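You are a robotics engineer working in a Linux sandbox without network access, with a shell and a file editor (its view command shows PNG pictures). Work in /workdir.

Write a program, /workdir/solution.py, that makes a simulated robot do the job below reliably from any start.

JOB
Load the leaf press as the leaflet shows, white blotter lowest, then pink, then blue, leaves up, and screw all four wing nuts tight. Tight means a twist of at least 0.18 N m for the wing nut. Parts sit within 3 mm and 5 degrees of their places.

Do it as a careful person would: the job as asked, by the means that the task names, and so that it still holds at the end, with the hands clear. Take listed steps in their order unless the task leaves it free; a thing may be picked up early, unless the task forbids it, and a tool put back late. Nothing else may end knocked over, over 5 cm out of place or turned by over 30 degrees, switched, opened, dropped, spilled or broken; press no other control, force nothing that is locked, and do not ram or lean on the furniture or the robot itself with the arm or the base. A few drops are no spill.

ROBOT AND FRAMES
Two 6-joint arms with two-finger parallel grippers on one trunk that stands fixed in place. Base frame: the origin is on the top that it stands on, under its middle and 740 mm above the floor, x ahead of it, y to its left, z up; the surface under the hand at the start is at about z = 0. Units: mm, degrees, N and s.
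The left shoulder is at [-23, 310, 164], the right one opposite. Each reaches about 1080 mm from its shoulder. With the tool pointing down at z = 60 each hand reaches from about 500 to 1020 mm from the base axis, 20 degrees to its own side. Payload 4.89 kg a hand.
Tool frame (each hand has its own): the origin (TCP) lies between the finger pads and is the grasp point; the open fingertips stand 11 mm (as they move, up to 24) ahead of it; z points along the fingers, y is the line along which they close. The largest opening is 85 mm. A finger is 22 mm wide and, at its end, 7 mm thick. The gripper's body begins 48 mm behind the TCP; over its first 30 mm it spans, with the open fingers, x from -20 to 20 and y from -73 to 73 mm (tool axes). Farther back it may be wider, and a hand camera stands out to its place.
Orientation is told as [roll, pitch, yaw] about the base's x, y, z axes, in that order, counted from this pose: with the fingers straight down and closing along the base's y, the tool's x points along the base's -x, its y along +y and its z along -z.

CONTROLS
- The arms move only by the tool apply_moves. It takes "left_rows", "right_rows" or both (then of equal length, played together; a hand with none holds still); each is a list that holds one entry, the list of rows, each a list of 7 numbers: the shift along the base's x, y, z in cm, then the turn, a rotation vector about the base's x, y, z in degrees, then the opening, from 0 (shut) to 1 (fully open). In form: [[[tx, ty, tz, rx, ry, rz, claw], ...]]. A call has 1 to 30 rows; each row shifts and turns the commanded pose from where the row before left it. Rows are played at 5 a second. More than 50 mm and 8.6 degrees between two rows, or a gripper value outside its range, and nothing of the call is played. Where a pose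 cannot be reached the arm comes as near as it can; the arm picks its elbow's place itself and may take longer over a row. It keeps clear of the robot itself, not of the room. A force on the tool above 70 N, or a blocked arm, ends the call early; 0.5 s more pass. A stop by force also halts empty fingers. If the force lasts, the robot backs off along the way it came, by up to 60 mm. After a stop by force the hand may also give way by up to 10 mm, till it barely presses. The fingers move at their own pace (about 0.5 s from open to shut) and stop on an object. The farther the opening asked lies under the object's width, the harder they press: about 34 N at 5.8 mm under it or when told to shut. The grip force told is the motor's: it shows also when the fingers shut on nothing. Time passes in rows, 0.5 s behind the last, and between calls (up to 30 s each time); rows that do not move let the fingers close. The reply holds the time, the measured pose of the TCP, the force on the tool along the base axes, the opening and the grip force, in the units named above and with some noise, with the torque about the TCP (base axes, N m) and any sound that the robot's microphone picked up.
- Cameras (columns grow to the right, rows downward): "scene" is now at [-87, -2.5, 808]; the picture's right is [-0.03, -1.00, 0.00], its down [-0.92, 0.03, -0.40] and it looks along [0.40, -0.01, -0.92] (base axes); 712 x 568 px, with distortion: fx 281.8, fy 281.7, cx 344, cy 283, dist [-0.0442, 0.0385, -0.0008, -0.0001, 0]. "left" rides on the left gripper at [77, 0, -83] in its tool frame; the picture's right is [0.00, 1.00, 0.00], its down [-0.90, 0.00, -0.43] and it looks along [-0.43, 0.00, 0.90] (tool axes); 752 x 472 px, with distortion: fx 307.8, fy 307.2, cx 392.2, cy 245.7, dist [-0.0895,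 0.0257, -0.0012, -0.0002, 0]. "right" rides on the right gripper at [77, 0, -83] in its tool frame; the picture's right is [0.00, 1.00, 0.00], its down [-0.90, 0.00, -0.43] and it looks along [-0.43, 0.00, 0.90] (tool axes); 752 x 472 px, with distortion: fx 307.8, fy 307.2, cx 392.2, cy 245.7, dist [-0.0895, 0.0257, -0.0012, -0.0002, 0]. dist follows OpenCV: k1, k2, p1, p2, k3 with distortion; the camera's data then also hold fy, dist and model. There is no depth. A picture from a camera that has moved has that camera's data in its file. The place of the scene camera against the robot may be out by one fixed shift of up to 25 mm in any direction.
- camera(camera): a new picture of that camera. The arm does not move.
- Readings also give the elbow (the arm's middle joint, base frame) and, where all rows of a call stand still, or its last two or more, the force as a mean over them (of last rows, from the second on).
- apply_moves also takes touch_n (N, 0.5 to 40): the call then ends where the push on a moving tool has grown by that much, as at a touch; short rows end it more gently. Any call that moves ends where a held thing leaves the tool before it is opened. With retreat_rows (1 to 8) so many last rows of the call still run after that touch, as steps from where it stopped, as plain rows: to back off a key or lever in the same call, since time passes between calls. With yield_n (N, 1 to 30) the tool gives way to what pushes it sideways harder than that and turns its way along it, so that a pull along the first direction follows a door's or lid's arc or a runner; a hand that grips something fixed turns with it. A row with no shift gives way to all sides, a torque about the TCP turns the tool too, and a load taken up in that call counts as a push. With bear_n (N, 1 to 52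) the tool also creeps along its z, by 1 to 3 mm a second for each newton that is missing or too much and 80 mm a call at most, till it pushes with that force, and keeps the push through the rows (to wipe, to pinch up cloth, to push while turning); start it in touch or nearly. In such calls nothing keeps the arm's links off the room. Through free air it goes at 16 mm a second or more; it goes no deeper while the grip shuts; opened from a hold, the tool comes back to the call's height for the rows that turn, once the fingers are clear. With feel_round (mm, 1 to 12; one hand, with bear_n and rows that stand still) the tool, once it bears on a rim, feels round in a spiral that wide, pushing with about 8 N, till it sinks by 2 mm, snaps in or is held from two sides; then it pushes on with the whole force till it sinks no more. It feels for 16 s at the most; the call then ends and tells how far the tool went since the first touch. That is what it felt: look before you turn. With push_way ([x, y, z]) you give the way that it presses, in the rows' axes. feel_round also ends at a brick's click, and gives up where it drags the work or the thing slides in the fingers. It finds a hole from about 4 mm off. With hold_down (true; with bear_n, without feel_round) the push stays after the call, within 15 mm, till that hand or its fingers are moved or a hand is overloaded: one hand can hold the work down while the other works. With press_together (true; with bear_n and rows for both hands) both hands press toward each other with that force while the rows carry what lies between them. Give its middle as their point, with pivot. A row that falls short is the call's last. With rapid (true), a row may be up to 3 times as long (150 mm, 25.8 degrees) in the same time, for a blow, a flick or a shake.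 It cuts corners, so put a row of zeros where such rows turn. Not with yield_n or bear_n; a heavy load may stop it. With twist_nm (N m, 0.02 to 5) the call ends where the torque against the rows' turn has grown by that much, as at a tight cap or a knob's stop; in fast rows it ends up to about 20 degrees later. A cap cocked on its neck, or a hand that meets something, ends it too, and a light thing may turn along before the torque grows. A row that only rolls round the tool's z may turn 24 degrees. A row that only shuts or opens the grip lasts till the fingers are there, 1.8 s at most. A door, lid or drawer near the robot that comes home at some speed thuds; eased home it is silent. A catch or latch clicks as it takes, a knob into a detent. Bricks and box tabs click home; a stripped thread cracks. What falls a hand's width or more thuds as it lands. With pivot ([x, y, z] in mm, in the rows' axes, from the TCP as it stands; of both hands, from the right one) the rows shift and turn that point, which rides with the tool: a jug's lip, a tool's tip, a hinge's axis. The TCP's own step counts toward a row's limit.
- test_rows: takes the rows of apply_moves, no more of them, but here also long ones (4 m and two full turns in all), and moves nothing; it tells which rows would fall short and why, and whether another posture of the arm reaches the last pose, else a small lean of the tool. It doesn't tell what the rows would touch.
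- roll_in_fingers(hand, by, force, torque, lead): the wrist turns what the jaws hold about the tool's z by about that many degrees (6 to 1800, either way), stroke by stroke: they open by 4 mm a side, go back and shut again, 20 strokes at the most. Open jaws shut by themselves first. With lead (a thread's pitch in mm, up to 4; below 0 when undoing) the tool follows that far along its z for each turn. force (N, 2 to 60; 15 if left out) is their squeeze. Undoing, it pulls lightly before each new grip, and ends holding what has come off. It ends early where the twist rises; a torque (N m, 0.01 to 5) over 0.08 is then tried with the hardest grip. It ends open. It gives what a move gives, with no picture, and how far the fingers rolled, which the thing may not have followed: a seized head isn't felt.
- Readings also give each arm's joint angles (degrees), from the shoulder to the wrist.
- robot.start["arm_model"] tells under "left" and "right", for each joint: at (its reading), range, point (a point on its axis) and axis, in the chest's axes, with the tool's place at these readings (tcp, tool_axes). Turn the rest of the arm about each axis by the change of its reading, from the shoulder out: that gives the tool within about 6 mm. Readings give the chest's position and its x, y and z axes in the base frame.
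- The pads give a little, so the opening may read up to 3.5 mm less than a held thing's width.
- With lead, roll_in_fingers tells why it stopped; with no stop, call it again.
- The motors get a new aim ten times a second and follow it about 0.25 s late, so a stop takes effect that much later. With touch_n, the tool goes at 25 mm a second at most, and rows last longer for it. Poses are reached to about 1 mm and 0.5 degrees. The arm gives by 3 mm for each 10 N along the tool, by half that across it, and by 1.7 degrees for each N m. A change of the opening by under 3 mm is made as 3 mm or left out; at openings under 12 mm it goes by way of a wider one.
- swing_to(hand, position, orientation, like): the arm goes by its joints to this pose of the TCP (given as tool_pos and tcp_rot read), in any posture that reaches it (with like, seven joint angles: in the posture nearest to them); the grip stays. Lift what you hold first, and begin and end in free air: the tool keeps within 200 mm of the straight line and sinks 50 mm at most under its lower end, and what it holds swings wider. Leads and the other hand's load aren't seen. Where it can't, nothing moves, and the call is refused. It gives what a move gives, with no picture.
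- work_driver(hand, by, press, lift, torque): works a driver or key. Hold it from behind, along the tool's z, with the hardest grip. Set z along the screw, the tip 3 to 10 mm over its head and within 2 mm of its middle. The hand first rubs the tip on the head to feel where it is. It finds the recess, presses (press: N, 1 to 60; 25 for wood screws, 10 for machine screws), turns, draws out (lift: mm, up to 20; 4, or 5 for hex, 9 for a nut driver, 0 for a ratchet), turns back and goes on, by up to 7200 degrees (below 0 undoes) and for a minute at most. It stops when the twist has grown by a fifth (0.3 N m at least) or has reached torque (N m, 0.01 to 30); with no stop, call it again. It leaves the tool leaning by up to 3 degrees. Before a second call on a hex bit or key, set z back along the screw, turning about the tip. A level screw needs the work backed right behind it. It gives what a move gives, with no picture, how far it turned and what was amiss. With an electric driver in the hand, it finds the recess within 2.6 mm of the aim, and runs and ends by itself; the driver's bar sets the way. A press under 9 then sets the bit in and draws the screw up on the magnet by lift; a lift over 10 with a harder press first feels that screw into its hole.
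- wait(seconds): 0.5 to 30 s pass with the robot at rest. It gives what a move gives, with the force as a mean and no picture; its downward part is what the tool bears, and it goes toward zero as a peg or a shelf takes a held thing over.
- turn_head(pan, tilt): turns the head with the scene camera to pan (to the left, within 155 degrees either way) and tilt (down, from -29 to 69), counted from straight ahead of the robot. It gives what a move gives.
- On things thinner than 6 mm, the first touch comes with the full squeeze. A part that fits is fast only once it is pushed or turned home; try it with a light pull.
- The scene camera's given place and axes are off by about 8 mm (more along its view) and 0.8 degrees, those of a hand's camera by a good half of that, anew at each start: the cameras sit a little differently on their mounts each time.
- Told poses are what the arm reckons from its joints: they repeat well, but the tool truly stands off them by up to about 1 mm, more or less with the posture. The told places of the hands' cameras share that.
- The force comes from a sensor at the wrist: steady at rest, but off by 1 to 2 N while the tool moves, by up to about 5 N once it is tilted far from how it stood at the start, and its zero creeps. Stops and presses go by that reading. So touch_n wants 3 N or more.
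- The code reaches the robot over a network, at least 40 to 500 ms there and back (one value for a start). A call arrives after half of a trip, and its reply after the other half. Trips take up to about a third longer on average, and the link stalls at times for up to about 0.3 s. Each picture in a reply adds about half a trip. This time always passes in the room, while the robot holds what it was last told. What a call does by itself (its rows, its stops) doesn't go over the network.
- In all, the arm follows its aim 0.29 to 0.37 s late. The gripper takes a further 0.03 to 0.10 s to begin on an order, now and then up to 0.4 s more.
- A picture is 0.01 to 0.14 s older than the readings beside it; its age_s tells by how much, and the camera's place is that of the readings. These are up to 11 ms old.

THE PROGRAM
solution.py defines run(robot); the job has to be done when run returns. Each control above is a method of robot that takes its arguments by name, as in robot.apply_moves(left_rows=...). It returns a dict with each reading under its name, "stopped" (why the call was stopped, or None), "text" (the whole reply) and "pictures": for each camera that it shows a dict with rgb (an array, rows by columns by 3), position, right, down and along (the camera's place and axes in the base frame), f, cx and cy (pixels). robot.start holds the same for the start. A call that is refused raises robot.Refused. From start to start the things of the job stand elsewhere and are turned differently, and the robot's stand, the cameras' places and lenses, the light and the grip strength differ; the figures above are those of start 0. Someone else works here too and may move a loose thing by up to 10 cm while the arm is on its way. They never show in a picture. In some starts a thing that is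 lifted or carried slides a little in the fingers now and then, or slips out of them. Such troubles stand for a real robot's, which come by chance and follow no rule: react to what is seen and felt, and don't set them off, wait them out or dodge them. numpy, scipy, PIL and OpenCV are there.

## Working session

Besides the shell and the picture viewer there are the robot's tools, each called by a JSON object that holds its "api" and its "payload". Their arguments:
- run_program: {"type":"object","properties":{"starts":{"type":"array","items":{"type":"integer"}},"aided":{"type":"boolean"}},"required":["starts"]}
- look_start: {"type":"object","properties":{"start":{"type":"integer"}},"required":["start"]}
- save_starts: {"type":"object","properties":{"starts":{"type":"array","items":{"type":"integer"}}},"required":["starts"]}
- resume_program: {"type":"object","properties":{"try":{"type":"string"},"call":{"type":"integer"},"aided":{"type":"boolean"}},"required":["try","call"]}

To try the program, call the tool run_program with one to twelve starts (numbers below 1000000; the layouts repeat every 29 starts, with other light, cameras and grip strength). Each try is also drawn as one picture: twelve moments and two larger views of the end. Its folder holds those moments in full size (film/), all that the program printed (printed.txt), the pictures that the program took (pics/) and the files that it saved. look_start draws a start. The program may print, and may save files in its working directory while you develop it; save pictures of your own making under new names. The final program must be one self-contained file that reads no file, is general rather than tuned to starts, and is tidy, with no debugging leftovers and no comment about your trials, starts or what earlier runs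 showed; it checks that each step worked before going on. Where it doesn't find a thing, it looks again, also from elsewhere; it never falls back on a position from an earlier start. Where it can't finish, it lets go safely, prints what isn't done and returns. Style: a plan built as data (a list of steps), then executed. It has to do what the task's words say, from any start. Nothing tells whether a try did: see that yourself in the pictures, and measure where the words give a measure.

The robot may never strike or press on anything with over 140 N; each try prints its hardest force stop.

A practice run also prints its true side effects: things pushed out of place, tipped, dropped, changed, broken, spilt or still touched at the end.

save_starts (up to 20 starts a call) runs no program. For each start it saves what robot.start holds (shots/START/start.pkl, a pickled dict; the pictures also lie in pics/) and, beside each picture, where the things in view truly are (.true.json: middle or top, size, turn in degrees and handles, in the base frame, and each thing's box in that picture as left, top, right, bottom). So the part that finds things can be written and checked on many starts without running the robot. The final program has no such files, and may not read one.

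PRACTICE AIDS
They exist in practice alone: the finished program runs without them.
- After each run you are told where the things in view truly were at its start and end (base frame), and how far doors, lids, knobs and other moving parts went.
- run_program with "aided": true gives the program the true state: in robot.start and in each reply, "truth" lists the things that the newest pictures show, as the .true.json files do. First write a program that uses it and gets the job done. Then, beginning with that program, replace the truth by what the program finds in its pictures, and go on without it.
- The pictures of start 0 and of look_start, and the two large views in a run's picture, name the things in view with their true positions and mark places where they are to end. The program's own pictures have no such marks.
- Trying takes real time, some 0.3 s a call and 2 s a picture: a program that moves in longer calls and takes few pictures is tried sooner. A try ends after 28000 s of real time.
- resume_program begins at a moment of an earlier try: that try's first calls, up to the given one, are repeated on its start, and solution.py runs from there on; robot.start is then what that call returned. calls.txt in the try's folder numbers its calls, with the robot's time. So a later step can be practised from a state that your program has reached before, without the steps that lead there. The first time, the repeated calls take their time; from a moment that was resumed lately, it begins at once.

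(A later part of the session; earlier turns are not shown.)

```bash
cd /workdir; cat src/00_head* src/10_arm* src/20_motion*
```

```text
"""Load the leaf press as the leaflet shows and screw its four wing nuts tight.

The job is the list PLAN at the end of this file.  Above it stand, in this order: geometry, the
arms' kinematics and clearance, motion, vision, and the skills that the plan's steps use.
Lengths are in mm and angles in degrees; a pose is a 4 x 4 matrix in the robot's base frame.
"""
import copy
import itertools
from collections import Counter
from contextlib import contextmanager, suppress
from dataclasses import dataclass, field, replace

import cv2
import numpy as np
from scipy import ndimage
from scipy.optimize import least_squares
from scipy.spatial.transform import Rotation


class Trouble(Exception):
    """Something did not work; the step may be tried again."""


# ---------------------------------------------------------------------------------- geometry

X, Y, Z = np.eye(3)
FINGERS_DOWN = np.diag([-1.0, 1.0, -1.0, 1.0])


def shift(x=0.0, y=0.0, z=0.0):
    pose = np.eye(4)
    pose[:3, 3] = x, y, z
    return pose


def turn(vector):
    """The pose that turns by a rotation vector."""
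    pose = np.eye(4)
    pose[:3, :3] = Rotation.from_rotvec(vector, degrees=True).as_matrix()
    return pose


def nudge(step):
    """The pose of a shift (three numbers) and a rotation vector (three more)."""
    return shift(*step[:3]) @ turn(step[3:6])


def flat(x, y, z, yaw):
    return shift(x, y, z) @ turn(Z * yaw)


def pointing(yaw, lean=0.0):
    """Tool axes that lean about the closing line; a lean over 0 has the camera on the upper side."""
    return turn(Z * yaw) @ turn(Y * lean) @ FINGERS_DOWN


def inverse(pose):
    return np.linalg.inv(pose)


def apply(pose, points):
    return np.asarray(points, float) @ pose[:3, :3].T + pose[:3, 3]


def between(start, end):
    """The shift and the rotation vector, in base axes, that lead from one pose to another."""
    spin = Rotation.from_matrix(end[:3, :3] @ start[:3, :3].T).as_rotvec(degrees=True)
    return end[:3, 3] - start[:3, 3], spin


def gap(start, end):
    """Distance and angle between two poses."""
    return tuple(np.linalg.norm(part) for part in between(start, end))


def yaw_of(pose):
    return np.degrees(np.arctan2(pose[1, 0], pose[0, 0]))


def tilt_of(pose):
    return np.degrees(np.arccos(np.clip(pose[2, 2], -1, 1)))


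def wrap(angle, period=360.0):
    return (angle + period / 2) % period - period / 2


def nearest_half_turn(pose, like):
    return min((pose @ turn(Z * half) for half in (0, 180)), key=lambda turned: gap(turned, like)[1])


def unit(vectors):
    return vectors / np.maximum(np.linalg.norm(vectors, axis=-1, keepdims=True), 1e-9)


def segment_distance(points, starts, ends):
    """Distances from points (..., n, 3) to segments (..., m, 3), as (..., n, m)."""
    along = (ends - starts)[..., None, :, :]
    offset = points[..., :, None, :] - starts[..., None, :, :]
    share = (offset * along).sum(-1) / np.maximum((along * along).sum(-1), 1e-9)
    return np.linalg.norm(offset - np.clip(share, 0, 1)[..., None] * along, axis=-1)


def box_distance(points, boxes):
    """Signed distance from points (..., 3) to the nearest of the boxes (middle pose, size)."""
    nearest = np.full(points.shape[:-1], 1e3)
    for middle, size in boxes:
        out = np.abs((points - middle[:3, 3]) @ middle[:3, :3]) - np.asarray(size) / 2
        nearest = np.minimum(nearest, np.linalg.norm(np.maximum(out, 0), axis=-1) + np.minimum(out.max(-1), 0))
    return nearest


# ------------------------------------------------------------------- kinematics and clearance

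FULL_OPENING = 85.0
FINGER_WIDTH, FINGER_THICKNESS = 22.0, 7.5
CAMERA_BODY = (83.0, 0.0, -98.0)
GUARD, SAFE_GUARD = 10.0, 42.0      # the robot keeps a gap between its own links that lies between these
TRAVEL_FLOOR = 78.0     # nothing on the table stands this high
MAST = [((0, 0, 0), (0, 0, 25), 45 + 12), ((60, 8, 94), (-70, 8, 94), 16), ((60, -8, 94), (-70, -8, 94), 16),
        ((0, 0, 30), (0, 0, 90), 32), ((0, 0, 100), (-100, 0, 810), 18)]
LEAFLET_FOOT, LEAFLET_SLOPE, LEAFLET_TOP, BACK_WALL = 535.0, 0.45, 280.0, 715.0


def tip_reach(opening):
    """How far the fingertips stand ahead of the TCP; they swing on links of 57.5 mm."""
    return np.sqrt(57.5 ** 2 - (opening / 2 - 5.5) ** 2) - 33.0


def fingertips(opening):
    """Tool-frame points on the ends of the fingers."""
    return np.array([(x, sign * (opening / 2 + y), tip_reach(opening)) for sign in (-1, 1)
                     for x in np.linspace(-0.5, 0.5, 4) * FINGER_WIDTH for y in (0, FINGER_THICKNESS)])


def hand_balls(opening):
    """Balls (tool-frame middle, radius) that cover the gripper and its camera."""
    tip, side = tip_reach(opening), opening / 2
    balls = [((0, 0, z), 39) for z in (-200, -170, -140, -112)]
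    balls += [((0, y, -68), 21) for y in (-52, -26, 0, 26, 52)]
    balls += [(CAMERA_BODY, 21), ((55, 0, -108), 12), ((-44, 0, -96), 19), ((-44, 0, -116), 19)]
    for sign, x in itertools.product((-1, 1), (-1, 1)):
        balls += [((7.2 * x, sign * (side + 3.8), tip - back), 3.8) for back in (3.8, 10, 17)]
        balls += [((5 * x, sign * (side + 7), tip - back), 7) for back in (19, 30, 41)]
        balls += [((7 * x, sign * (side + 18), tip - 54), 13)]
    return np.array([middle for middle, _ in balls], float), np.array([radius for _, radius in balls], float)


class Arm:
    """One arm: its latest readings, its kinematics and the shape of its links.

    Joint vectors hold the six joints that move: pan, shoulder, elbow and three at the wrist.
    """
    MOVING = [0, 1, 3, 4, 5, 6]

    def __init__(self, name, start):
        model = start["arm_model"][name]
        point, axis = np.array(model["point"], float), np.array(model["axis"], float)
        self.name = name
        self.side = np.sign(axis[0, 2])
        self.root = point[0] + start["chest position"]
        self.limits = np.array(model["range"], float)[self.MOVING]
        across = self.side * axis[1]
        self.shoulder_out = (point[1] - point[0]) @ across
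        self.wrist_out = (point[5] - point[0]) @ across
        self.upper, self.fore = (np.linalg.norm(np.cross(point[j] - point[i], across)) for i, j in ((1, 3), (3, 4)))
        self.knuckle = abs((point[6] - point[5]) @ axis[5])
        self.hand = abs((model["tcp"] - point[5]) @ axis[6])
        self.eye = np.eye(4)        # the camera's true pose in its told one
        self.grey = None            # the table's tint in this camera
        self.calibrated = False
        self.read(start)
        self.asked = self.opening
        self.held = None
        self.parking = None

    def read(self, reply):
        def told(key):
            return np.array(reply[f"{self.name}_{key}"], float)
        self.pose = shift(*told("tool_pos")) @ FINGERS_DOWN
        self.pose[:3, :3] = Rotation.from_euler("xyz", told("tcp_rot"), degrees=True).as_matrix() @ self.pose[:3, :3]
        self.joints = told("joint angles")[self.MOVING]
        self.force, self.torque = told("wrist_force"), told("wrist_torque")
        self.opening, self.squeeze = float(told("grip_width")), float(told("grip_force"))

    def load(self):
        """Tool-frame points of what the hand holds."""
        return None if self.held is None else self.held.outline()

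    def has_lost(self):
        """Whether the fingers have closed farther than what they held would let them."""
        return self.held is not None and self.opening < self.held.width - 2.5

    def chain(self, joints):
        """Tool poses and link capsules (start, end, radius) for joint vectors (n, 6)."""
        pan, lift, elbow, pitch, swing, roll = np.radians(np.atleast_2d(joints)).T[..., None]
        ahead = np.cos(self.side * pan) * X + np.sin(self.side * pan) * Y
        out = self.side * np.cross(Z, ahead)

        def ray(angle):
            return np.sin(angle) * ahead + np.cos(angle) * Z
        root = self.root + 0 * ahead
        bend = root + self.upper * ray(lift)
        wrist = bend + self.fore * ray(lift + elbow)
        knuckle = ray(lift + elbow - pitch + np.pi / 2)
        neck = wrist + self.wrist_out * out + self.knuckle * knuckle
        z = np.cos(swing) * out + np.sin(swing) * ray(lift + elbow - pitch + np.pi)
        x = -np.cos(roll) * knuckle - np.sin(self.side * roll) * np.cross(z, knuckle)
        poses = np.tile(np.eye(4), (len(z), 1, 1))
        poses[:, :3] = np.stack([x, np.cross(z, x), z, neck + self.hand * z], -1)
        shoulder = root + self.shoulder_out * out
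        links = [(root * (1, 1, 0), root * (1, 1, 0) + 30 * Z, 75), (root - 100 * Z, root + 20 * Z, 60),
                 (root + 38 * out, root + 158 * out, 60), (shoulder, shoulder + 400 * ray(lift), 50),
                 (bend + 27 * out, bend + 147 * out, 55), (bend + 7 * out, wrist + 7 * out, 38),
                 (wrist - 13 * out, wrist + 127 * out, 48), (neck - 110 * knuckle, neck + 10 * knuckle, 46),
                 (neck - 20 * z, neck + 130 * z, 40)]
        return poses, links

    def solve(self, pose):
        """The joints that give a tool pose, in the elbow-up posture, or None."""
        x, z = pose[:3, 0], pose[:3, 2]
        neck = pose[:3, 3] - self.hand * z - self.root
        radius = np.hypot(neck[0], neck[1])
        if radius < self.wrist_out + 10:
            return None
        bearing = np.arctan2(neck[1], neck[0]) - self.side * np.arcsin(self.wrist_out / radius)
        ahead = np.array([np.cos(bearing), np.sin(bearing), 0])
        swing = np.arccos(np.clip(self.side * (z[1] * ahead[0] - z[0] * ahead[1]), -1, 1))
        slope = np.arctan2(-z[2], z @ ahead)
        knuckle = np.sin(slope) * ahead + np.cos(slope) * Z
        wrist = neck - self.knuckle * knuckle
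        joints = self.fold(self.side * bearing, wrist @ ahead, wrist[2], slope, swing,
                           self.side * np.arctan2(np.cross(x, knuckle) @ z, -x @ knuckle))
        joints[0] = wrap(joints[0])
        inside = np.all((joints > self.limits[:, 0] + 2) & (joints < self.limits[:, 1] - 2))
        return joints if inside and joints[2] > 10 and 12 < joints[4] < 168 else None

    def fold(self, pan, reach, height, slope, swing, roll):
        """Joints from the wrist's place in the arm's plane and the hand's angles (in radians)."""
        cosine = np.clip((reach ** 2 + height ** 2 - self.upper ** 2 - self.fore ** 2)
                         / (2 * self.upper * self.fore), -1, 1)
        elbow = np.arccos(cosine)
        lift = np.arctan2(reach, height) - np.arctan2(self.fore * np.sin(elbow), self.upper + self.fore * cosine)
        return np.degrees(np.stack([pan, lift, elbow, lift + elbow + np.pi / 2 - slope, swing, roll], -1))

    def to_course(self, joints):
        """Coordinates in which a straight line is a level arc round the arm's foot."""
        pan, lift, elbow, pitch, swing, roll = np.radians(joints)
        slope = lift + elbow - pitch + np.pi / 2
        reach = self.upper * np.sin(lift) + self.fore * np.sin(lift + elbow)
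        return np.array([pan, reach, self.chain(joints)[0][0, 2, 3], slope, swing, roll])

    def from_course(self, course):
        pan, reach, height, slope, swing, roll = np.transpose(course)
        height = height - self.root[2] + self.hand * np.sin(swing) * np.sin(slope) - self.knuckle * np.cos(slope)
        return self.fold(pan, reach, height, slope, swing, roll)

    def balls(self, joints, opening):
        """Balls that cover all that moves: middles (n, m, 3), radii, and the link of each."""
        poses, links = self.chain(joints)
        middles, radii, owners = [], [], []
        for index, count in ((2, 3), (3, 8), (4, 3), (5, 9), (6, 4), (7, 4), (8, 2)):
            start, end, radius = links[index]
            for share in np.linspace(0, 1 if index < 8 else 0.3, count):
                middles.append(start + share * (end - start))
                radii.append(radius)
                owners.append(index)
        points, sizes = hand_balls(opening)
        hand = np.einsum("nij,mj->nmi", poses[:, :3, :3], points) + poses[:, None, :3, 3]
        return (np.concatenate([np.stack(middles, 1), hand], 1), np.concatenate([radii, sizes]),
                np.array(owners + [9] * len(sizes)), poses, links)

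    def capsules(self, joints):
        """The whole arm at one joint vector as an obstacle: starts, ends, radii."""
        poses, links = self.chain(joints)
        parts = [(start[0], end[0], radius) for start, end, radius in links]
        parts += [(*apply(poses[0], ends), radius) for ends, radius in (
            ([(0, -55, -68), (0, 55, -68)], 22), ([(0, -50, -60), (0, -47, 5)], 14),
            ([(0, 50, -60), (0, 47, 5)], 14), ([(-45, 0, -105), CAMERA_BODY], 21))]
        return [np.array(column, float) for column in zip(*parts)]

    def clearance(self, joints, opening, other, boxes=(), load=None, guard=GUARD):
        """Free room, at each joint vector, towards the robot itself and towards the room.

        other: the other arm's capsules, if it counts.  load: tool-frame points of what the hand holds.
        """
        middles, radii, owners, poses, links = self.balls(joints, opening)
        if load is not None:
            carried = np.einsum("nij,mj->nmi", poses[:, :3, :3], load) + poses[:, None, :3, 3]
            middles = np.concatenate([middles, carried], 1)
            radii = np.concatenate([radii, np.zeros(len(load))])
            owners = np.concatenate([owners, np.full(len(load), 9)])
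        coarse = (radii > 3.9) | (radii == 0)
        outer = coarse & (owners >= 6)

        def room_to(chosen, starts, ends, sizes):
            return (segment_distance(middles[:, chosen], starts, ends) - sizes - radii[chosen, None]).min((1, 2))
        starts, ends = (np.stack([link[i] for link in links[:4]], 1) for i in (0, 1))
        own = np.minimum.reduce([
            room_to(outer, starts, ends, np.array([link[2] for link in links[:4]])) - guard,
            room_to(coarse, *other) - guard if other else np.full(len(poses), 1e3),
            room_to(coarse, *(np.array(column, float) for column in zip(*MAST))) - max(5, guard - 20)])
        behind = (LEAFLET_FOOT + LEAFLET_SLOPE * middles[..., 2] - middles[..., 0]) / np.hypot(1, LEAFLET_SLOPE)
        before = np.minimum(np.maximum(behind, middles[..., 2] - LEAFLET_TOP), BACK_WALL - middles[..., 0])
        own = np.minimum(own, (before - radii).min(1))
        low = owners >= 5
        free = np.minimum(middles[:, low, 2], box_distance(middles[:, low], boxes)) - radii[low]
        return own, free, radii[low]


# ------------------------------------------------------------------------------------ motion

ROW_SHIFT, ROW_TURN, ROW_ROLL, CALL_ROWS = 42.0, 8.0, 22.0, 30
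PARK_PANS = (100, 135, 165, 70)


class OutOfReach(Trouble):
    """The arm cannot get to a pose."""


def straight(start, end, step=ROW_SHIFT, angle=ROW_TURN):
    """Poses from one pose (left out) to another."""
    move, spin = between(start, end)
    count = int(max(1, np.ceil(np.linalg.norm(move) / step), np.ceil(np.linalg.norm(spin) / angle)))
    poses = []
    for share in np.arange(1, count + 1) / count:
        pose = turn(spin * share) @ start
        pose[:3, 3] = start[:3, 3] + move * share
        poses.append(pose)
    return poses


def thinned(start, poses, step=ROW_SHIFT, angle=ROW_TURN):
    """The fewest of these closely spaced poses that keep each row within its limits."""
    kept = [start]
    for pose, following in zip(poses, poses[1:]):
        distance, degrees = gap(kept[-1], following)
        if distance > step or degrees > angle:
            kept.append(pose)
    return kept[1:] + list(poses[-1:])


def rolled(start, angle, step=ROW_ROLL):
    """Poses that roll the tool about its own axis; with the fingers down, an angle over 0 is clockwise."""
    return [start @ turn(Z * part) for part in np.linspace(0, angle, int(np.ceil(abs(angle) / step)) + 1)[1:]]


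def rows_of(start, poses, opening):
    claw = float(np.clip(opening / FULL_OPENING, 0, 1))
    steps = [between(a, b) for a, b in zip([start] + poses, poses)]
    return [[*map(float, move / 10), *map(float, spin), claw] for move, spin in steps]


class Rig:
    """The robot: moves its arms along clear ways and takes its pictures."""

    def __init__(self, robot):
        self.robot = robot
        self.arms = [Arm(name, robot.start) for name in ("left", "right")]
        self.reply = robot.start

    def other(self, arm):
        return self.arms[arm is self.arms[0]]

    def note(self, reply):
        self.reply = reply
        for arm in self.arms:
            arm.read(reply)
        return reply["stopped"]

    def play(self, arm, poses, opening=None, rest=0, **options):
        """Play poses as rows, then rest for some; tells why the robot stopped early, or None."""
        arm.asked = arm.asked if opening is None else opening
        poses = list(poses) or [arm.pose]
        rows = rows_of(arm.pose, poses + poses[-1:] * rest, arm.asked)
        for first in range(0, len(rows), CALL_ROWS):
            stopped = self.note(self.robot.apply_moves(
                **{arm.name + "_rows": [rows[first:first + CALL_ROWS]]}, **options))
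            if stopped and 'as was asked' not in stopped: log('stopped:', stopped[:120], arm.opening, arm.squeeze)
            if arm.has_lost():
                raise Trouble(f"the {arm.held.kind.name} slipped out of the {arm.name} hand")
            if stopped:
                return stopped
        return None

    def follow(self, arm, poses, opening=None, rest=1, **options):
        """Play poses that should meet nothing."""
        stopped = self.play(arm, poses, opening, rest, **options)
        if not stopped and poses and 3 < gap(arm.pose, poses[-1])[0] < 12:    # it was still pressing at first
            stopped = self.play(arm, straight(arm.pose, poses[-1]), rest=1)
        if stopped:
            raise Trouble(f"the {arm.name} hand was {stopped}")
        distance, degrees = gap(arm.pose, poses[-1]) if poses else (0, 0)
        if distance > 3 or degrees > 2:
            why_short(self, arm, poses[-1])
            raise OutOfReach(f"the {arm.name} hand fell short")

    # -- finding ways

    def lifted(self, arm, pose, opening, load=None):
        """The pose straight above from which the hand can travel over everything on the table."""
        points, radii = hand_balls(opening)
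        lowest = (apply(pose, points)[:, 2] - radii).min()
        if load is not None:
            lowest = min(lowest, apply(pose, load)[:, 2].min())
        return shift(z=max(0.0, TRAVEL_FLOOR + 4 - lowest)) @ pose

    def routes(self, arm, start, end, opening):
        """Lists of closely spaced poses from one joint vector to another, clear of robot and room."""
        other, load = self.other(arm).capsules(self.other(arm).joints), arm.load()

        def room(joints):
            own, free, _ = arm.clearance(joints, opening, other, load=load)
            return own, free.min(1) - TRAVEL_FLOOR
        own, free = room(np.array([start, end]))
        needed = np.minimum(own - 1, 27), np.minimum(free - 1, 0)
        first, last = arm.to_course(start), arm.to_course(end)
        scale = np.array([700, 1, 1, 320, 320, 300])

        def attempt(corners):
            line = np.concatenate([np.linspace(a, b, int(np.linalg.norm((b - a) * scale) / 8) + 2)[1:]
                                   for a, b in zip(corners, corners[1:])])
            joints = arm.from_course(line)
            if np.any(joints < arm.limits[:, 0] + 1) or np.any(joints > arm.limits[:, 1] - 1) or joints[:, 2].min() < 8:
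                return None
            spaced = np.arange(0, len(joints), 2)
            for have, (at_start, at_end) in zip(room(joints[spaced]), needed):
                if np.any(have < min(at_start, at_end)):
                    return None
            return list(arm.chain(joints)[0])

        def detours():
            yield []
            for more, rise in sorted(itertools.product((0, 60, -60, 130, -130, 220), (0, 60, 140, 260)),
                                     key=lambda pair: abs(pair[0]) + pair[1]):
                reach = min(first[1], last[1]) + more
                yield [np.array([c[0], reach, c[2] + rise, *c[3:]]) for c in (first, last)]
            chance = np.random.default_rng(0)
            for attempt_number in range(150):
                shares = np.sort(chance.uniform(0, 1, 1 + attempt_number % 2))
                yield [first + share * (last - first) + chance.normal(0, 1, 6) * (0.25, 110, 0, 0.3, 0.3, 0.6)
                       + (0, 30, chance.uniform(0, 280), 0, 0, 0) for share in shares]
        return filter(None, (attempt([first, *vias, last]) for vias in detours()))

    def agrees(self, arm, poses):
        """Ask the robot whether it can take a hand through these poses."""
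        rows = rows_of(arm.pose, poses[::-len(poses) // CALL_ROWS][::-1], arm.asked)
        return "fall short" not in self.robot.test_rows(**{arm.name + "_rows": [rows]})["text"]

    def way(self, arm, pose, opening):
        """Poses that take a hand up, over and down again to a pose."""
        opening = max(opening, arm.opening)
        above = [self.lifted(arm, place, opening, arm.load()) for place in (arm.pose, pose)]
        start, end = map(arm.solve, above)
        goal = arm.solve(pose)
        if goal is None or arm.clearance(goal, opening, None)[1].min() < 0:
            end = None
        if start is None or gap(arm.pose, above[0])[0] < 1:
            start, above[0] = arm.joints, arm.pose
        for over in itertools.islice([] if end is None else self.routes(arm, start, end, opening), 4):
            poses = [arm.pose]
            for leg in (straight(arm.pose, above[0], 10), over, straight(above[1], pose, 10)):
                if any(gap(poses[-1], step)[0] > 0.5 or gap(poses[-1], step)[1] > 0.3 for step in leg):
                    poses += thinned(poses[-1], leg) + leg[-1:]
            if self.agrees(arm, poses):
                return poses[1:-1]
        raise OutOfReach(f"there is no clear way for the {arm.name} hand")

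    def travel(self, arm, pose, opening=None, rest=2):
        """Take the hand to a pose by way of the travelling height, with the other arm out of the way."""
        opening = arm.asked if opening is None else opening
        self.make_room(arm, pose, opening)
        self.cross(arm, pose, opening, rest)

    def lift(self, arm):
        """Raise the hand to the travelling height."""
        above = self.lifted(arm, arm.pose, arm.opening, arm.load())
        if gap(arm.pose, above)[0] > 8:
            self.follow(arm, straight(arm.pose, above, 25), rest=0)

    def cross(self, arm, pose, opening, rest):
        if abs(opening - arm.asked) > 2:
            self.lift(arm)
        self.follow(arm, self.way(arm, pose, opening), opening, rest)

    def settle(self, arm, pose):
        """Mend what is left of a move.  The arm goes in steps of 1 mm and half a degree, so by whole steps."""
        for _ in range(3):
            move, spin = (size * np.rint(left / size) * (np.abs(left) > 0.62 * size)
                          for left, size in zip(between(arm.pose, pose), (1.0, 0.5)))
            if not move.any() and not spin.any():
                break
            goal = turn(spin) @ arm.pose
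            goal[:3, 3] = arm.pose[:3, 3] + move
            self.follow(arm, straight(arm.pose, goal, 10, 4))

    def trim(self, arm, pose, point):
        """Lean the hand a little, so that a point of the tool's frame lies right over its place in that pose."""
        now = apply(arm.pose, point)
        lever, miss = now - arm.pose[:3, 3], (apply(pose, point) - now) * (1, 1, 0)
        spin = np.clip(np.rint(2 * np.degrees(np.cross(lever, miss)) / (lever @ lever)) / 2, -1, 1) * (1, 1, 0)
        if spin.any():
            goal = turn(spin) @ arm.pose
            goal[:3, 3] = arm.pose[:3, 3]
            self.follow(arm, [goal])

    # -- keeping the idle arm out of the way

    @staticmethod
    def parked(arm, pan):
        return arm.from_course([np.radians(-pan), 300.0, 300.0, np.pi / 2, np.pi / 2, 0.0])

    def best_parking(self, arm, joints, opening, guard=GUARD):
        """The other arm's parking angle that leaves room for these joints, and that room."""
        other = self.other(arm)
        pans = sorted(PARK_PANS, key=lambda pan: pan != other.parking)
        if np.linalg.norm(arm.chain(joints)[0][:, :2, 3] - other.root[:2], axis=1).min() > 520:
            pans = pans[:1]
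        rooms = [arm.clearance(joints, opening, other.capsules(self.parked(other, pan)), guard=guard)[0].min()
                 for pan in pans]
        return next((pan, room) for pan, room in zip(pans, rooms) if room >= min(max(rooms), 50 - guard) - 3)

    def make_room(self, arm, pose, opening):
        joints = [arm.solve(place) for place in (pose, self.lifted(arm, pose, opening))]
        if any(q is None for q in joints):
            raise OutOfReach(f"out of the {arm.name} hand's reach")
        self.park(self.other(arm), self.best_parking(arm, np.array(joints), opening)[0])
        arm.parking = None

    def park(self, arm, pan=PARK_PANS[0]):
        if arm.parking != pan:
            joints = self.parked(arm, pan)
            joints[5] = np.clip(arm.joints[5], -60, 60)
            self.cross(arm, arm.chain(joints)[0][0], arm.asked, 0)
            arm.parking = pan
```

```bash
cd /workdir; cat src/30_parts* src/50_bench* 
```

```text
# --------------------------------------------------------------------------------- the parts
# A part's frame lies in the middle of its underside, z up; it is gripped along its y.

BASE_TOP, STOP_TOP, STUD_TOP = 14.0, 47.0, 68.0
STUDS = [(50.0, 33.0), (-50.0, -33.0), (50.0, -33.0), (-50.0, 33.0)]
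STOP_HOLES = [(86.0, 0.0), (-86.0, 0.0)]
BOARD_TOP, RISER_TOP, HOLDER_TOP = 6.0, 14.0, 20.0
BOSS_TOP, WING_THICKNESS, PITCH = 9.4, 2.7, 1.0     # of a wing nut


@dataclass(frozen=True)
class Colour:
    """A stretch of hues (log red/green, log blue/green) and of log brightness, against the table's."""
    first: tuple
    last: tuple
    spread: float
    light: tuple
    shaded: "Colour" = None

    def likeness(self, tint):
        first, along = np.array(self.first), np.subtract(self.last, self.first)
        offset = tint[..., :2] - first
        offset -= np.clip(offset @ along / (along @ along), 0, 1)[..., None] * along
        offset[..., 1] /= np.hypot(1, 0.03 * np.exp(-tint[..., 1] - tint[..., 2]) / self.spread)   # dim blue is unsure
        off_light = tint[..., 2] - np.clip(tint[..., 2], *self.light)
        likeness = 1 / (1 + ((offset ** 2).sum(-1) / self.spread ** 2 + (off_light / 0.2) ** 2) ** 2)
        return likeness if self.shaded is None else np.maximum(likeness, self.shaded.likeness(tint))


PINE = Colour((0.12, -0.14), (0.21, -0.33), 0.055, (-0.45, 1.2))
KRAFT = Colour((0.24, -0.26), (0.30, -0.38), 0.06, (-0.6, 0.7))
WALNUT = Colour((0.17, -0.05), (0.42, -0.36), 0.075, (-2.0, -0.2), Colour((0.25, -0.3), (0.35, -0.45), 0.08, (-2.0, -1.0)))
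BRASS = Colour((0.15, -0.52), (0.32, -1.5), 0.2, (-1.8, 1.2))
WHITE = Colour((0.0, 0.0), (0.05, -0.03), 0.07, (0.1, 1.3))
PINK = Colour((0.24, 0.08), (0.36, 0.02), 0.09, (-0.4, 1.0))
BLUE = Colour((-0.18, 0.16), (-0.26, 0.24), 0.08, (0.0, 1.0))
GREEN = Colour((-0.28, -0.22), (-0.48, -0.38), 0.10, (-1.2, 0.4))
STEEL = Colour((-0.04, -0.02), (0.10, 0.10), 0.10, (-0.5, 1.3), Colour((-0.05, -0.15), (0.10, 0.10), 0.10, (-1.6, -0.5)))
FELT = Colour((-0.14, 0.13), (-0.20, 0.26), 0.08, (-1.5, -0.1))
TABLE = Colour((-0.04, -0.04), (0.02, 0.03), 0.07, (-0.8, 0.3))


def circle(radius, z, count=24, middle=(0, 0)):
    angles = np.arange(count) * 2 * np.pi / count
    return np.stack([middle[0] + radius * np.cos(angles), middle[1] + radius * np.sin(angles),
                     np.full(count, float(z))], 1)


def corners(size):
    return np.array(list(itertools.product((-0.5, 0.5), (-0.5, 0.5), (0, 1)))) * size


def rim(length, width, z, spacing):
    """Edge samples (point, outward direction, whether the part's colour lies inside) of a rectangle."""
    samples = []
    for out, side, across, along in ((X, Y, length, width), (Y, X, width, length)):
        count = int(np.clip(along / spacing, 10, 36))
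        for sign, place in itertools.product((-1, 1), np.linspace(2 - along / 2, along / 2 - 2, count)):
            samples.append([*(sign * across / 2 * out + place * side + z * Z), *(sign * out), 1])
    return samples


def ring(radius, z, middle=(0, 0), hole=False, count=14, coloured=1):
    """Edge samples of a disc or of a hole."""
    return [[*point, *((-1 if hole else 1) * out), coloured]
            for point, out in zip(circle(radius, z, count, middle), circle(1, 0, count))]


@dataclass(frozen=True)
class Grip:
    """A way to pinch a part: at a point of it, along one of its axes."""
    point: tuple
    width: float
    dip: float              # how far under the point the fingertips should reach
    least: float            # and how far they must
    axis: tuple = (0, 1, 0)
    cost: float = 0.0
    level: bool = False     # the fingers close on a level line, however the part is turned
    slants: tuple = (0, 0.4)    # between which the sine of the axis's slope must lie
    spare: float = 11.0     # how much wider the fingers are as they come
    corners: bool = False   # down on the floor, only the corners of leaning pads get a hold
    rough: bool = False     # it only serves to bring a stray part to a clear spot


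@dataclass(eq=False)
class Kind:
    """A sort of part: its size, its looks, the ways in which it can lie and be gripped."""
    name: str
    size: tuple
    colour: Colour
    grips: list = field(default_factory=list)
    edges: list = field(default_factory=list)       # samples on its top; without them its outline is used
    marks: list = field(default_factory=list)       # samples on its top that add to its outline
    pieces: list = None                             # convex pieces, as corner points
    rests: list = None                              # attitude on a level support, and period of its yaw
    support: float = RISER_TOP                      # the height on which it is laid out
    wobble: float = 1.0                             # how far off its attitude it tends to lie
    drop: float = 3.0                               # how far over its seat it may be let go
    pinch: float = 5.0                              # how far under its width the fingers are told to go
    rims: tuple = (STUD_TOP,)                       # the heights on which it may catch on its way to its seat
    slack: float = 3.0                              # how far over its seat it may seem to be when it is there
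    rocks: float = 0.0                              # the tilt from which it rocks upright by itself
    open_below: bool = False                        # its outline has no lower end
    sunk: float = 0.0                               # how much of it may be hidden while it stands

    def __post_init__(self):
        self.edges, self.marks = (np.array(samples, float).reshape(-1, 7) for samples in (self.edges, self.marks))
        self.pieces = self.pieces or [corners(self.size)]
        self.rests = self.rests or [(np.eye(4), 180)]
        self.middle = shift(z=self.size[2] / 2)
        self.round = self.rests[0][1] == 0
        self.large = self.size[0] > 50

    def points(self):
        return np.concatenate(self.pieces)

    def bearings(self):
        """Closely spaced points on which it may rest."""
        if not self.large:
            return self.points()
        x, y = (np.linspace(-side / 2, side / 2, int(side / 5) + 2) for side in self.size[:2])
        return np.array(list(itertools.product(x, y, [0])))

    def lodgings(self, levels):
        """How it may be found (rest, height): as it is laid out, or in any rest on one of the levels."""
        rests = range(len(self.rests))
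        laid_out = {(rest, self.support) for rest in rests[:1 if self.sunk else None]}
        return sorted(laid_out | set(itertools.product(rests, levels)))

    def stagings(self, pose):
        """The attitudes in which it can be set down, from this pose.  Let go half raised, it rocks into its rest."""
        attitudes = [attitude for attitude, _ in self.rests[1 if self.sunk else 0:2]]
        if self.large:
            roll = np.degrees(np.arctan2(pose[2, 1], pose[2, 2]))
            spin = X * (roll if abs(roll) < 36 else 52 * np.sign(roll))
        else:
            spin = -Y * np.sign(pose[2, 0]) * np.clip(tilt_of(pose) - 76, 0, self.rocks)
        edge = np.sign(np.cross(spin, Z)) * self.size / 2
        return [attitudes[0] @ shift(*edge) @ turn(spin) @ shift(*-edge), *attitudes[1:]]

    def settled(self, pose):
        """How it comes to lie when it is let go in this pose."""
        if tilt_of(pose) > 60:
            return pose
        lowest = min(self.points(), key=lambda point: apply(pose, point)[2])
        return flat(*apply(pose, lowest), yaw_of(pose)) @ shift(*-lowest[:2])

    def variants(self, pose):
        """Poses that are easily taken for this one: a nut on its side may have rolled on one wing or tipped on both."""
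        if not self.rocks or tilt_of(pose) < 45:
            return [pose]
        heading = flat(*(pose @ self.middle)[:3, 3], np.degrees(np.arctan2(pose[1, 2], pose[0, 2])))
        return [pose] + [heading @ turn(Y * tip) @ turn(Z * roll) @ inverse(self.middle)
                         for tip, roll in ((90, 0), (90, 18), (90, -18), (119, 0))]

    def look(self, pose):
        """The kind as it shows in this pose, unless it is held."""
        if self.large and tilt_of(pose) > 10:
            return replace(self, edges=[])
        if not self.sunk or tilt_of(pose) > 45:
            return self
        return replace(self, pieces=[np.maximum(piece, (-99, -99, self.sunk)) for piece in self.pieces], open_below=True)


def face_grips(places, edge, thickness, dip):
    """Grips on the faces of a flat part that stands on one of its long sides."""
    return [Grip((x, y, thickness / 2), thickness, dip, 1.0, (0, 0, 1), 60 + abs(x), True, (0, 0.84), 24.0, rough=True)
            for x in places for y in (edge, -edge)]


def sheet(name, thickness, colour):
    dip, places = max(thickness / 2 + 1.5, 8 - thickness / 2), (0, 28, -28, 58, -58)
    grips = [Grip((x, 0, thickness / 2), 58.0, dip, 0.3, cost=2 * abs(x)) for x in places]
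    grips += [replace(grip, cost=grip.cost / 2, level=True, slants=(0.04, 0.62), rough=True) for grip in grips]
    return Kind(name, (161.0, 58.0, thickness), colour, grips + face_grips(places, 22, thickness, 6),
                rim(161.0, 58.0, thickness, 4), pinch=3.0, drop=8.0, rims=(STUD_TOP, STOP_TOP))


def on_side(angle, middle, height):
    """The attitude of a part that has fallen over towards x, with its middle at a height."""
    return shift(z=height) @ turn(angle * Y) @ shift(z=-middle)


def drum(*rings):
    return np.concatenate([circle(radius, z) for radius, z in rings])


def wing(sign):
    outline = [(5.0, 2.3), (11.1, 4.1), (16.0, 10.2), (16.0, 16.2), (12.9, 18.3), (8.6, 16.4), (5.0, 9.7)]
    return np.array([(x, sign * y, z) for y, z in outline for x in (-WING_THICKNESS / 2, WING_THICKNESS / 2)])


BASE = Kind("press base", (204.0, 104.0, BASE_TOP), PINE, support=0.0, wobble=0.3, edges=(
    rim(204.0, 103.4, BASE_TOP, 5)
    + [s for hole in STOP_HOLES for s in ring(4.47, BASE_TOP, hole, hole=True)]
    + [s for stud in STUDS for s in ring(1.95, STUD_TOP + 0.3, stud, count=10, coloured=0)]))
WHITE_BLOTTER = sheet("white blotter", 3.0, WHITE)
PINK_BLOTTER = sheet("pink blotter", 3.0, PINK)
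BLUE_BLOTTER = sheet("blue blotter", 3.0, BLUE)
CARD = sheet("drying card", 4.0, KRAFT)
PLATE = sheet("pressing plate", 9.0, GREEN)
BATTEN = Kind("clamp batten", (92.0, 22.0, 12.0), WALNUT,
              [Grip((x, 0, 6.0), 22.0, 4.5, -1.5, cost=2 * abs(x)) for x in (0, 26, -26)]
              + face_grips((0, 26, -26), 6, 12.0, 4),
              rim(91.6, 21.6, 12.0, 3) + [s for x in (-33, 33) for s in ring(3.9, 12.0, (x, 0), hole=True)],
              support=BOARD_TOP / 2, wobble=6.0)
WASHER = Kind("washer", (18.0, 18.0, 2.0), STEEL, [Grip((0, 0, 1.0), 18.0, 5.0, -1.0, level=True, corners=True)],
              ring(9.05, 2.0, count=40) + ring(3.25, 2.0, hole=True, count=18),
              pieces=[drum((9, 0), (9, 2))], rests=[(np.eye(4), 0)], drop=6.0)
STOP = Kind("end stop", (8.0, 8.0, 44.0), WALNUT,
            [Grip((0, 0, z), 8.0, 8.0, 1.5, cost=35 - z, level=True, rough=z < 35) for z in (35, 22, 9)],
            support=7.0, wobble=2.0, drop=0.0, sunk=14.0, rims=(BASE_TOP,), slack=5.0,
            pieces=[drum((3, 0), (4, 1), (4, 43), (3, 44))], rests=[(np.eye(4), 0), (on_side(90, 22, 4), 180)])
NUT = Kind("wing nut", (13.0, 32.0, 18.2), BRASS,
           [Grip((0, 0, 13.2), 32.0, 6.0, 0.0, level=True),
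            Grip((0, 0, 8.7), 17.4, 5.0, -0.2, axis=(0, 0, 1), cost=25)],
           support=BOARD_TOP / 2, wobble=8.0, slack=2.5, rocks=28.0, marks=ring(2.9, BOSS_TOP, hole=True, count=24),
           pieces=[drum((6.7, 0), (5.35, BOSS_TOP)), wing(1), wing(-1)],
           rests=[(np.eye(4), 180), (on_side(90, 9.1, 6.5), 360), (on_side(119, 9.1, 5.9), 360)])

# ---------------------------------------------------------------- what is known of the table

@dataclass(eq=False)
class Part:
    kind: Kind
    pose: np.ndarray        # in the base frame; in the tool's while a hand holds it
    width: float = 0.0      # between the fingers that hold it
    origin: object = None   # the tool's pose when it took the part
    strayed: bool = False   # it no longer lies as it was laid out

    def outline(self):
        return apply(self.pose, np.concatenate([corners(np.multiply(self.kind.size, (share, 1, 1)))
                                                for share in (1, 0.5, 0)]))

    def moved(self, frame):
        return Part(self.kind, frame @ self.pose)

    def middle(self):
        return (self.pose @ self.kind.middle)[:3, 3]

    def box(self, margin=0.0):
        return self.pose @ self.kind.middle, np.add(self.kind.size, 2 * margin)

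    def stands(self):
        """Boxes round the ribs, pin or holder on which the part is laid out."""
        x, y, z = self.pose[:3, 3]
        if self.kind is STOP:
            return [(shift(x, y, HOLDER_TOP / 2), (50, 50, HOLDER_TOP))]
        places = [] if self.kind.support != RISER_TOP else (-48, 48) if self.kind.large else (0,)
        size = (11, 41, RISER_TOP) if self.kind.large else (9, 9, RISER_TOP)
        return [(flat(x, y, RISER_TOP / 2 - 1, yaw_of(self.pose)) @ shift(x=place), size) for place in places]


class Bench:
    """The parts that were found, those that are built in, and a map of the table under them."""
    CELL = 3.0

    def __init__(self):
        self.press = None
        self.loose = []
        self.built = []         # their poses are in the press's frame
        self.stands = []
        self.missed = {}        # where a part of a kind was last seen before it went missing
        self.cells = plane_grid((250, 0), (330, 870), self.CELL, BOARD_TOP / 2)
        self.sums = np.full((3, *self.cells.shape[:2]), 1e-6)      # felt, bare table, weight
        self.boards = np.zeros(self.cells.shape[:2])

    def stack(self, without=None):
        return [part.moved(self.press.pose) for part in self.built if part is not without]

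    def built_at(self, kind, place):
        return next((part for part in self.built
                     if part.kind is kind and np.linalg.norm(part.pose[:2, 3] - place) < 5), None)

    def of_kind(self, kind):
        return [part for part in self.loose if part.kind is kind]

    def at_hand(self, kind):
        """The loose parts of a kind: first the strays, then the nearest to the press."""
        return sorted(self.of_kind(kind), key=lambda part: (not part.strayed, gap(part.pose, self.press.pose)[0]))

    def count(self, kind):
        return sum(part.kind is kind for part in self.loose + self.built)

    def lose(self, part):
        """Strike off a part that is not where it was."""
        self.loose = [other for other in self.loose if other is not part]
        self.missed[part.kind] = part.middle() * (1, 1, 0) + (0, 0, 10)

    def boxes(self, without=None):
        """Everything that a hand has to keep clear of."""
        return ([part.box(1.0) for part in self.loose if part is not without] + self.stands
                + [part.box() for part in [self.press, *self.stack(without)]]
                + [(self.press.pose @ shift(x, y, STUD_TOP / 2), (6, 6, STUD_TOP)) for x, y in STUDS])

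    def levels(self, place, reach):
        """The heights on which something dropped near a place may have come to lie."""
        levels = [BOARD_TOP / 2]
        for middle, size in self.boxes():
            top = middle[2, 3] + size[2] / 2
            if min(size[:2]) > 20 and box_distance(place, [(middle, size)]) < reach and top > min(levels) + 6:
                levels += [top] if all(abs(top - level) > 6 for level in levels) else []
        return levels

    def admits(self, part):
        """Whether a part that seems to be seen can be there; only one that has strayed may lie on others."""
        for other in self.loose + self.stack() + [self.press]:
            if overlap(part.kind, part.pose, other.kind, other.pose):
                distance, degrees = gap(part.pose, nearest_half_turn(other.pose, part.pose))
                distinct = other.kind.large and (distance > 12 or degrees > 10)
                if not part.strayed or other.kind.colour is part.kind.colour and not distinct:
                    return False
        return not part.strayed or -11 < self.hover(part) < 11

    def hover(self, part):
        """How far a part seems to be over the floor or the stand that it is most likely to rest on."""
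        points, support = apply(part.pose, part.kind.bearings()), part.kind.support
        lowest = points[:, 2].min()
        below = [box for box in self.boxes() if box[0][2, 3] < lowest]
        return min([(points[:, 2] - self.floor(points, below)).min()] + [lowest - support] * (support > BOARD_TOP), key=abs)

    def chart(self, picture):
        """Add what a picture shows of the felt boards and of the bare table; near views count most."""
        weight = picture.shows(self.cells) * (300 / np.linalg.norm(self.cells - picture.pose[:3, 3], axis=-1)) ** 6
        tints = picture.tint(picture.colours(picture.project(self.cells)))
        self.sums += weight * np.stack([FELT.likeness(tints), TABLE.likeness(tints), np.ones_like(weight)])
        felt = ndimage.binary_opening(self.sums[0] > np.maximum(self.sums[1], 0.25 * self.sums[2]), np.ones((2, 2)))
        felt &= np.linalg.norm(self.cells, axis=-1) > 75
        patches, count = ndimage.label(ndimage.binary_dilation(felt, iterations=3))
        boards = np.zeros(felt.shape, np.uint8)
        for patch in range(1, count + 1):
            cells = np.argwhere(felt & (patches == patch))[:, ::-1]
            if len(cells) > 400:
                cv2.fillConvexPoly(boards, cv2.convexHull(np.int32(cells)), 1)
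        self.boards = BOARD_TOP * boards

    def cell(self, points):
        """The row and the column of the map at each point."""
        cell = np.rint((points[..., 1::-1] - self.cells[0, 0, 1::-1]) / self.CELL).astype(int)
        return tuple(np.moveaxis(np.clip(cell, 0, np.array(self.boards.shape) - 1), -1, 0))

    def floor(self, points, boxes):
        """The height of whatever lies under each point."""
        heights = self.boards[self.cell(points)]
        for middle, size in boxes:
            if np.abs(middle[:2, 3] - points[0, :2]).max() < max(size) + 100:
                level = np.column_stack([points[:, :2], np.full(len(points), middle[2, 3])])
                under = np.all(np.abs((level - middle[:3, 3]) @ middle[:3, :3]) < np.add(size, 1.0) / 2, axis=1)
                heights[under] = np.maximum(heights[under], middle[2, 3] + np.abs(middle[2, :3]) @ size / 2)
        return heights

    def clear_spots(self, kind, near, without=None):
        """For some spots of the bare table, the nearest to a point first, the level poses that leave room for a part."""
        boxes = self.boxes(without)
        sideways = [middle[1, 3] for middle, _ in boxes]
        x, y = self.cells[..., 0], self.cells[..., 1]
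        bare = ndimage.median_filter(self.sums[1] / self.sums[2], 3) > 0.35
        bare &= (x > 60) & (x < LEAFLET_FOOT - 30) & (y > min(sideways) - 40) & (y < max(sideways) + 40)
        bare &= box_distance(self.cells, [(shift(z=BOARD_TOP / 2 - m[2, 3]) @ m, size) for m, size in boxes]) > 5
        radius = (kind.size[1] if kind.large else max(kind.size)) / 2 + 22
        room = ndimage.distance_transform_edt(bare & (self.boards == 0)) * self.CELL - radius
        places, yaws = self.cells[room > 0][::3] * (1, 1, 0), np.arange(0, 360, 30)
        ends = circle((kind.size[0] - kind.size[1]) / 2 * kind.large, 0, len(yaws))
        rooms = np.minimum(*(room[self.cell(places[:, None] + sign * ends)] for sign in (1, -1)))
        spots = []
        for index in np.argsort(np.linalg.norm(places - near, axis=1) - 4 * np.clip(rooms, 0, 20).mean(1)):
            if rooms[index].max() > 0 and all(np.linalg.norm(places[index] - other[0][:3, 3]) > 70 for other in spots):
                spots.append([flat(*places[index], yaw) for yaw in yaws[rooms[index] > 0]])
        return spots[:6]
```

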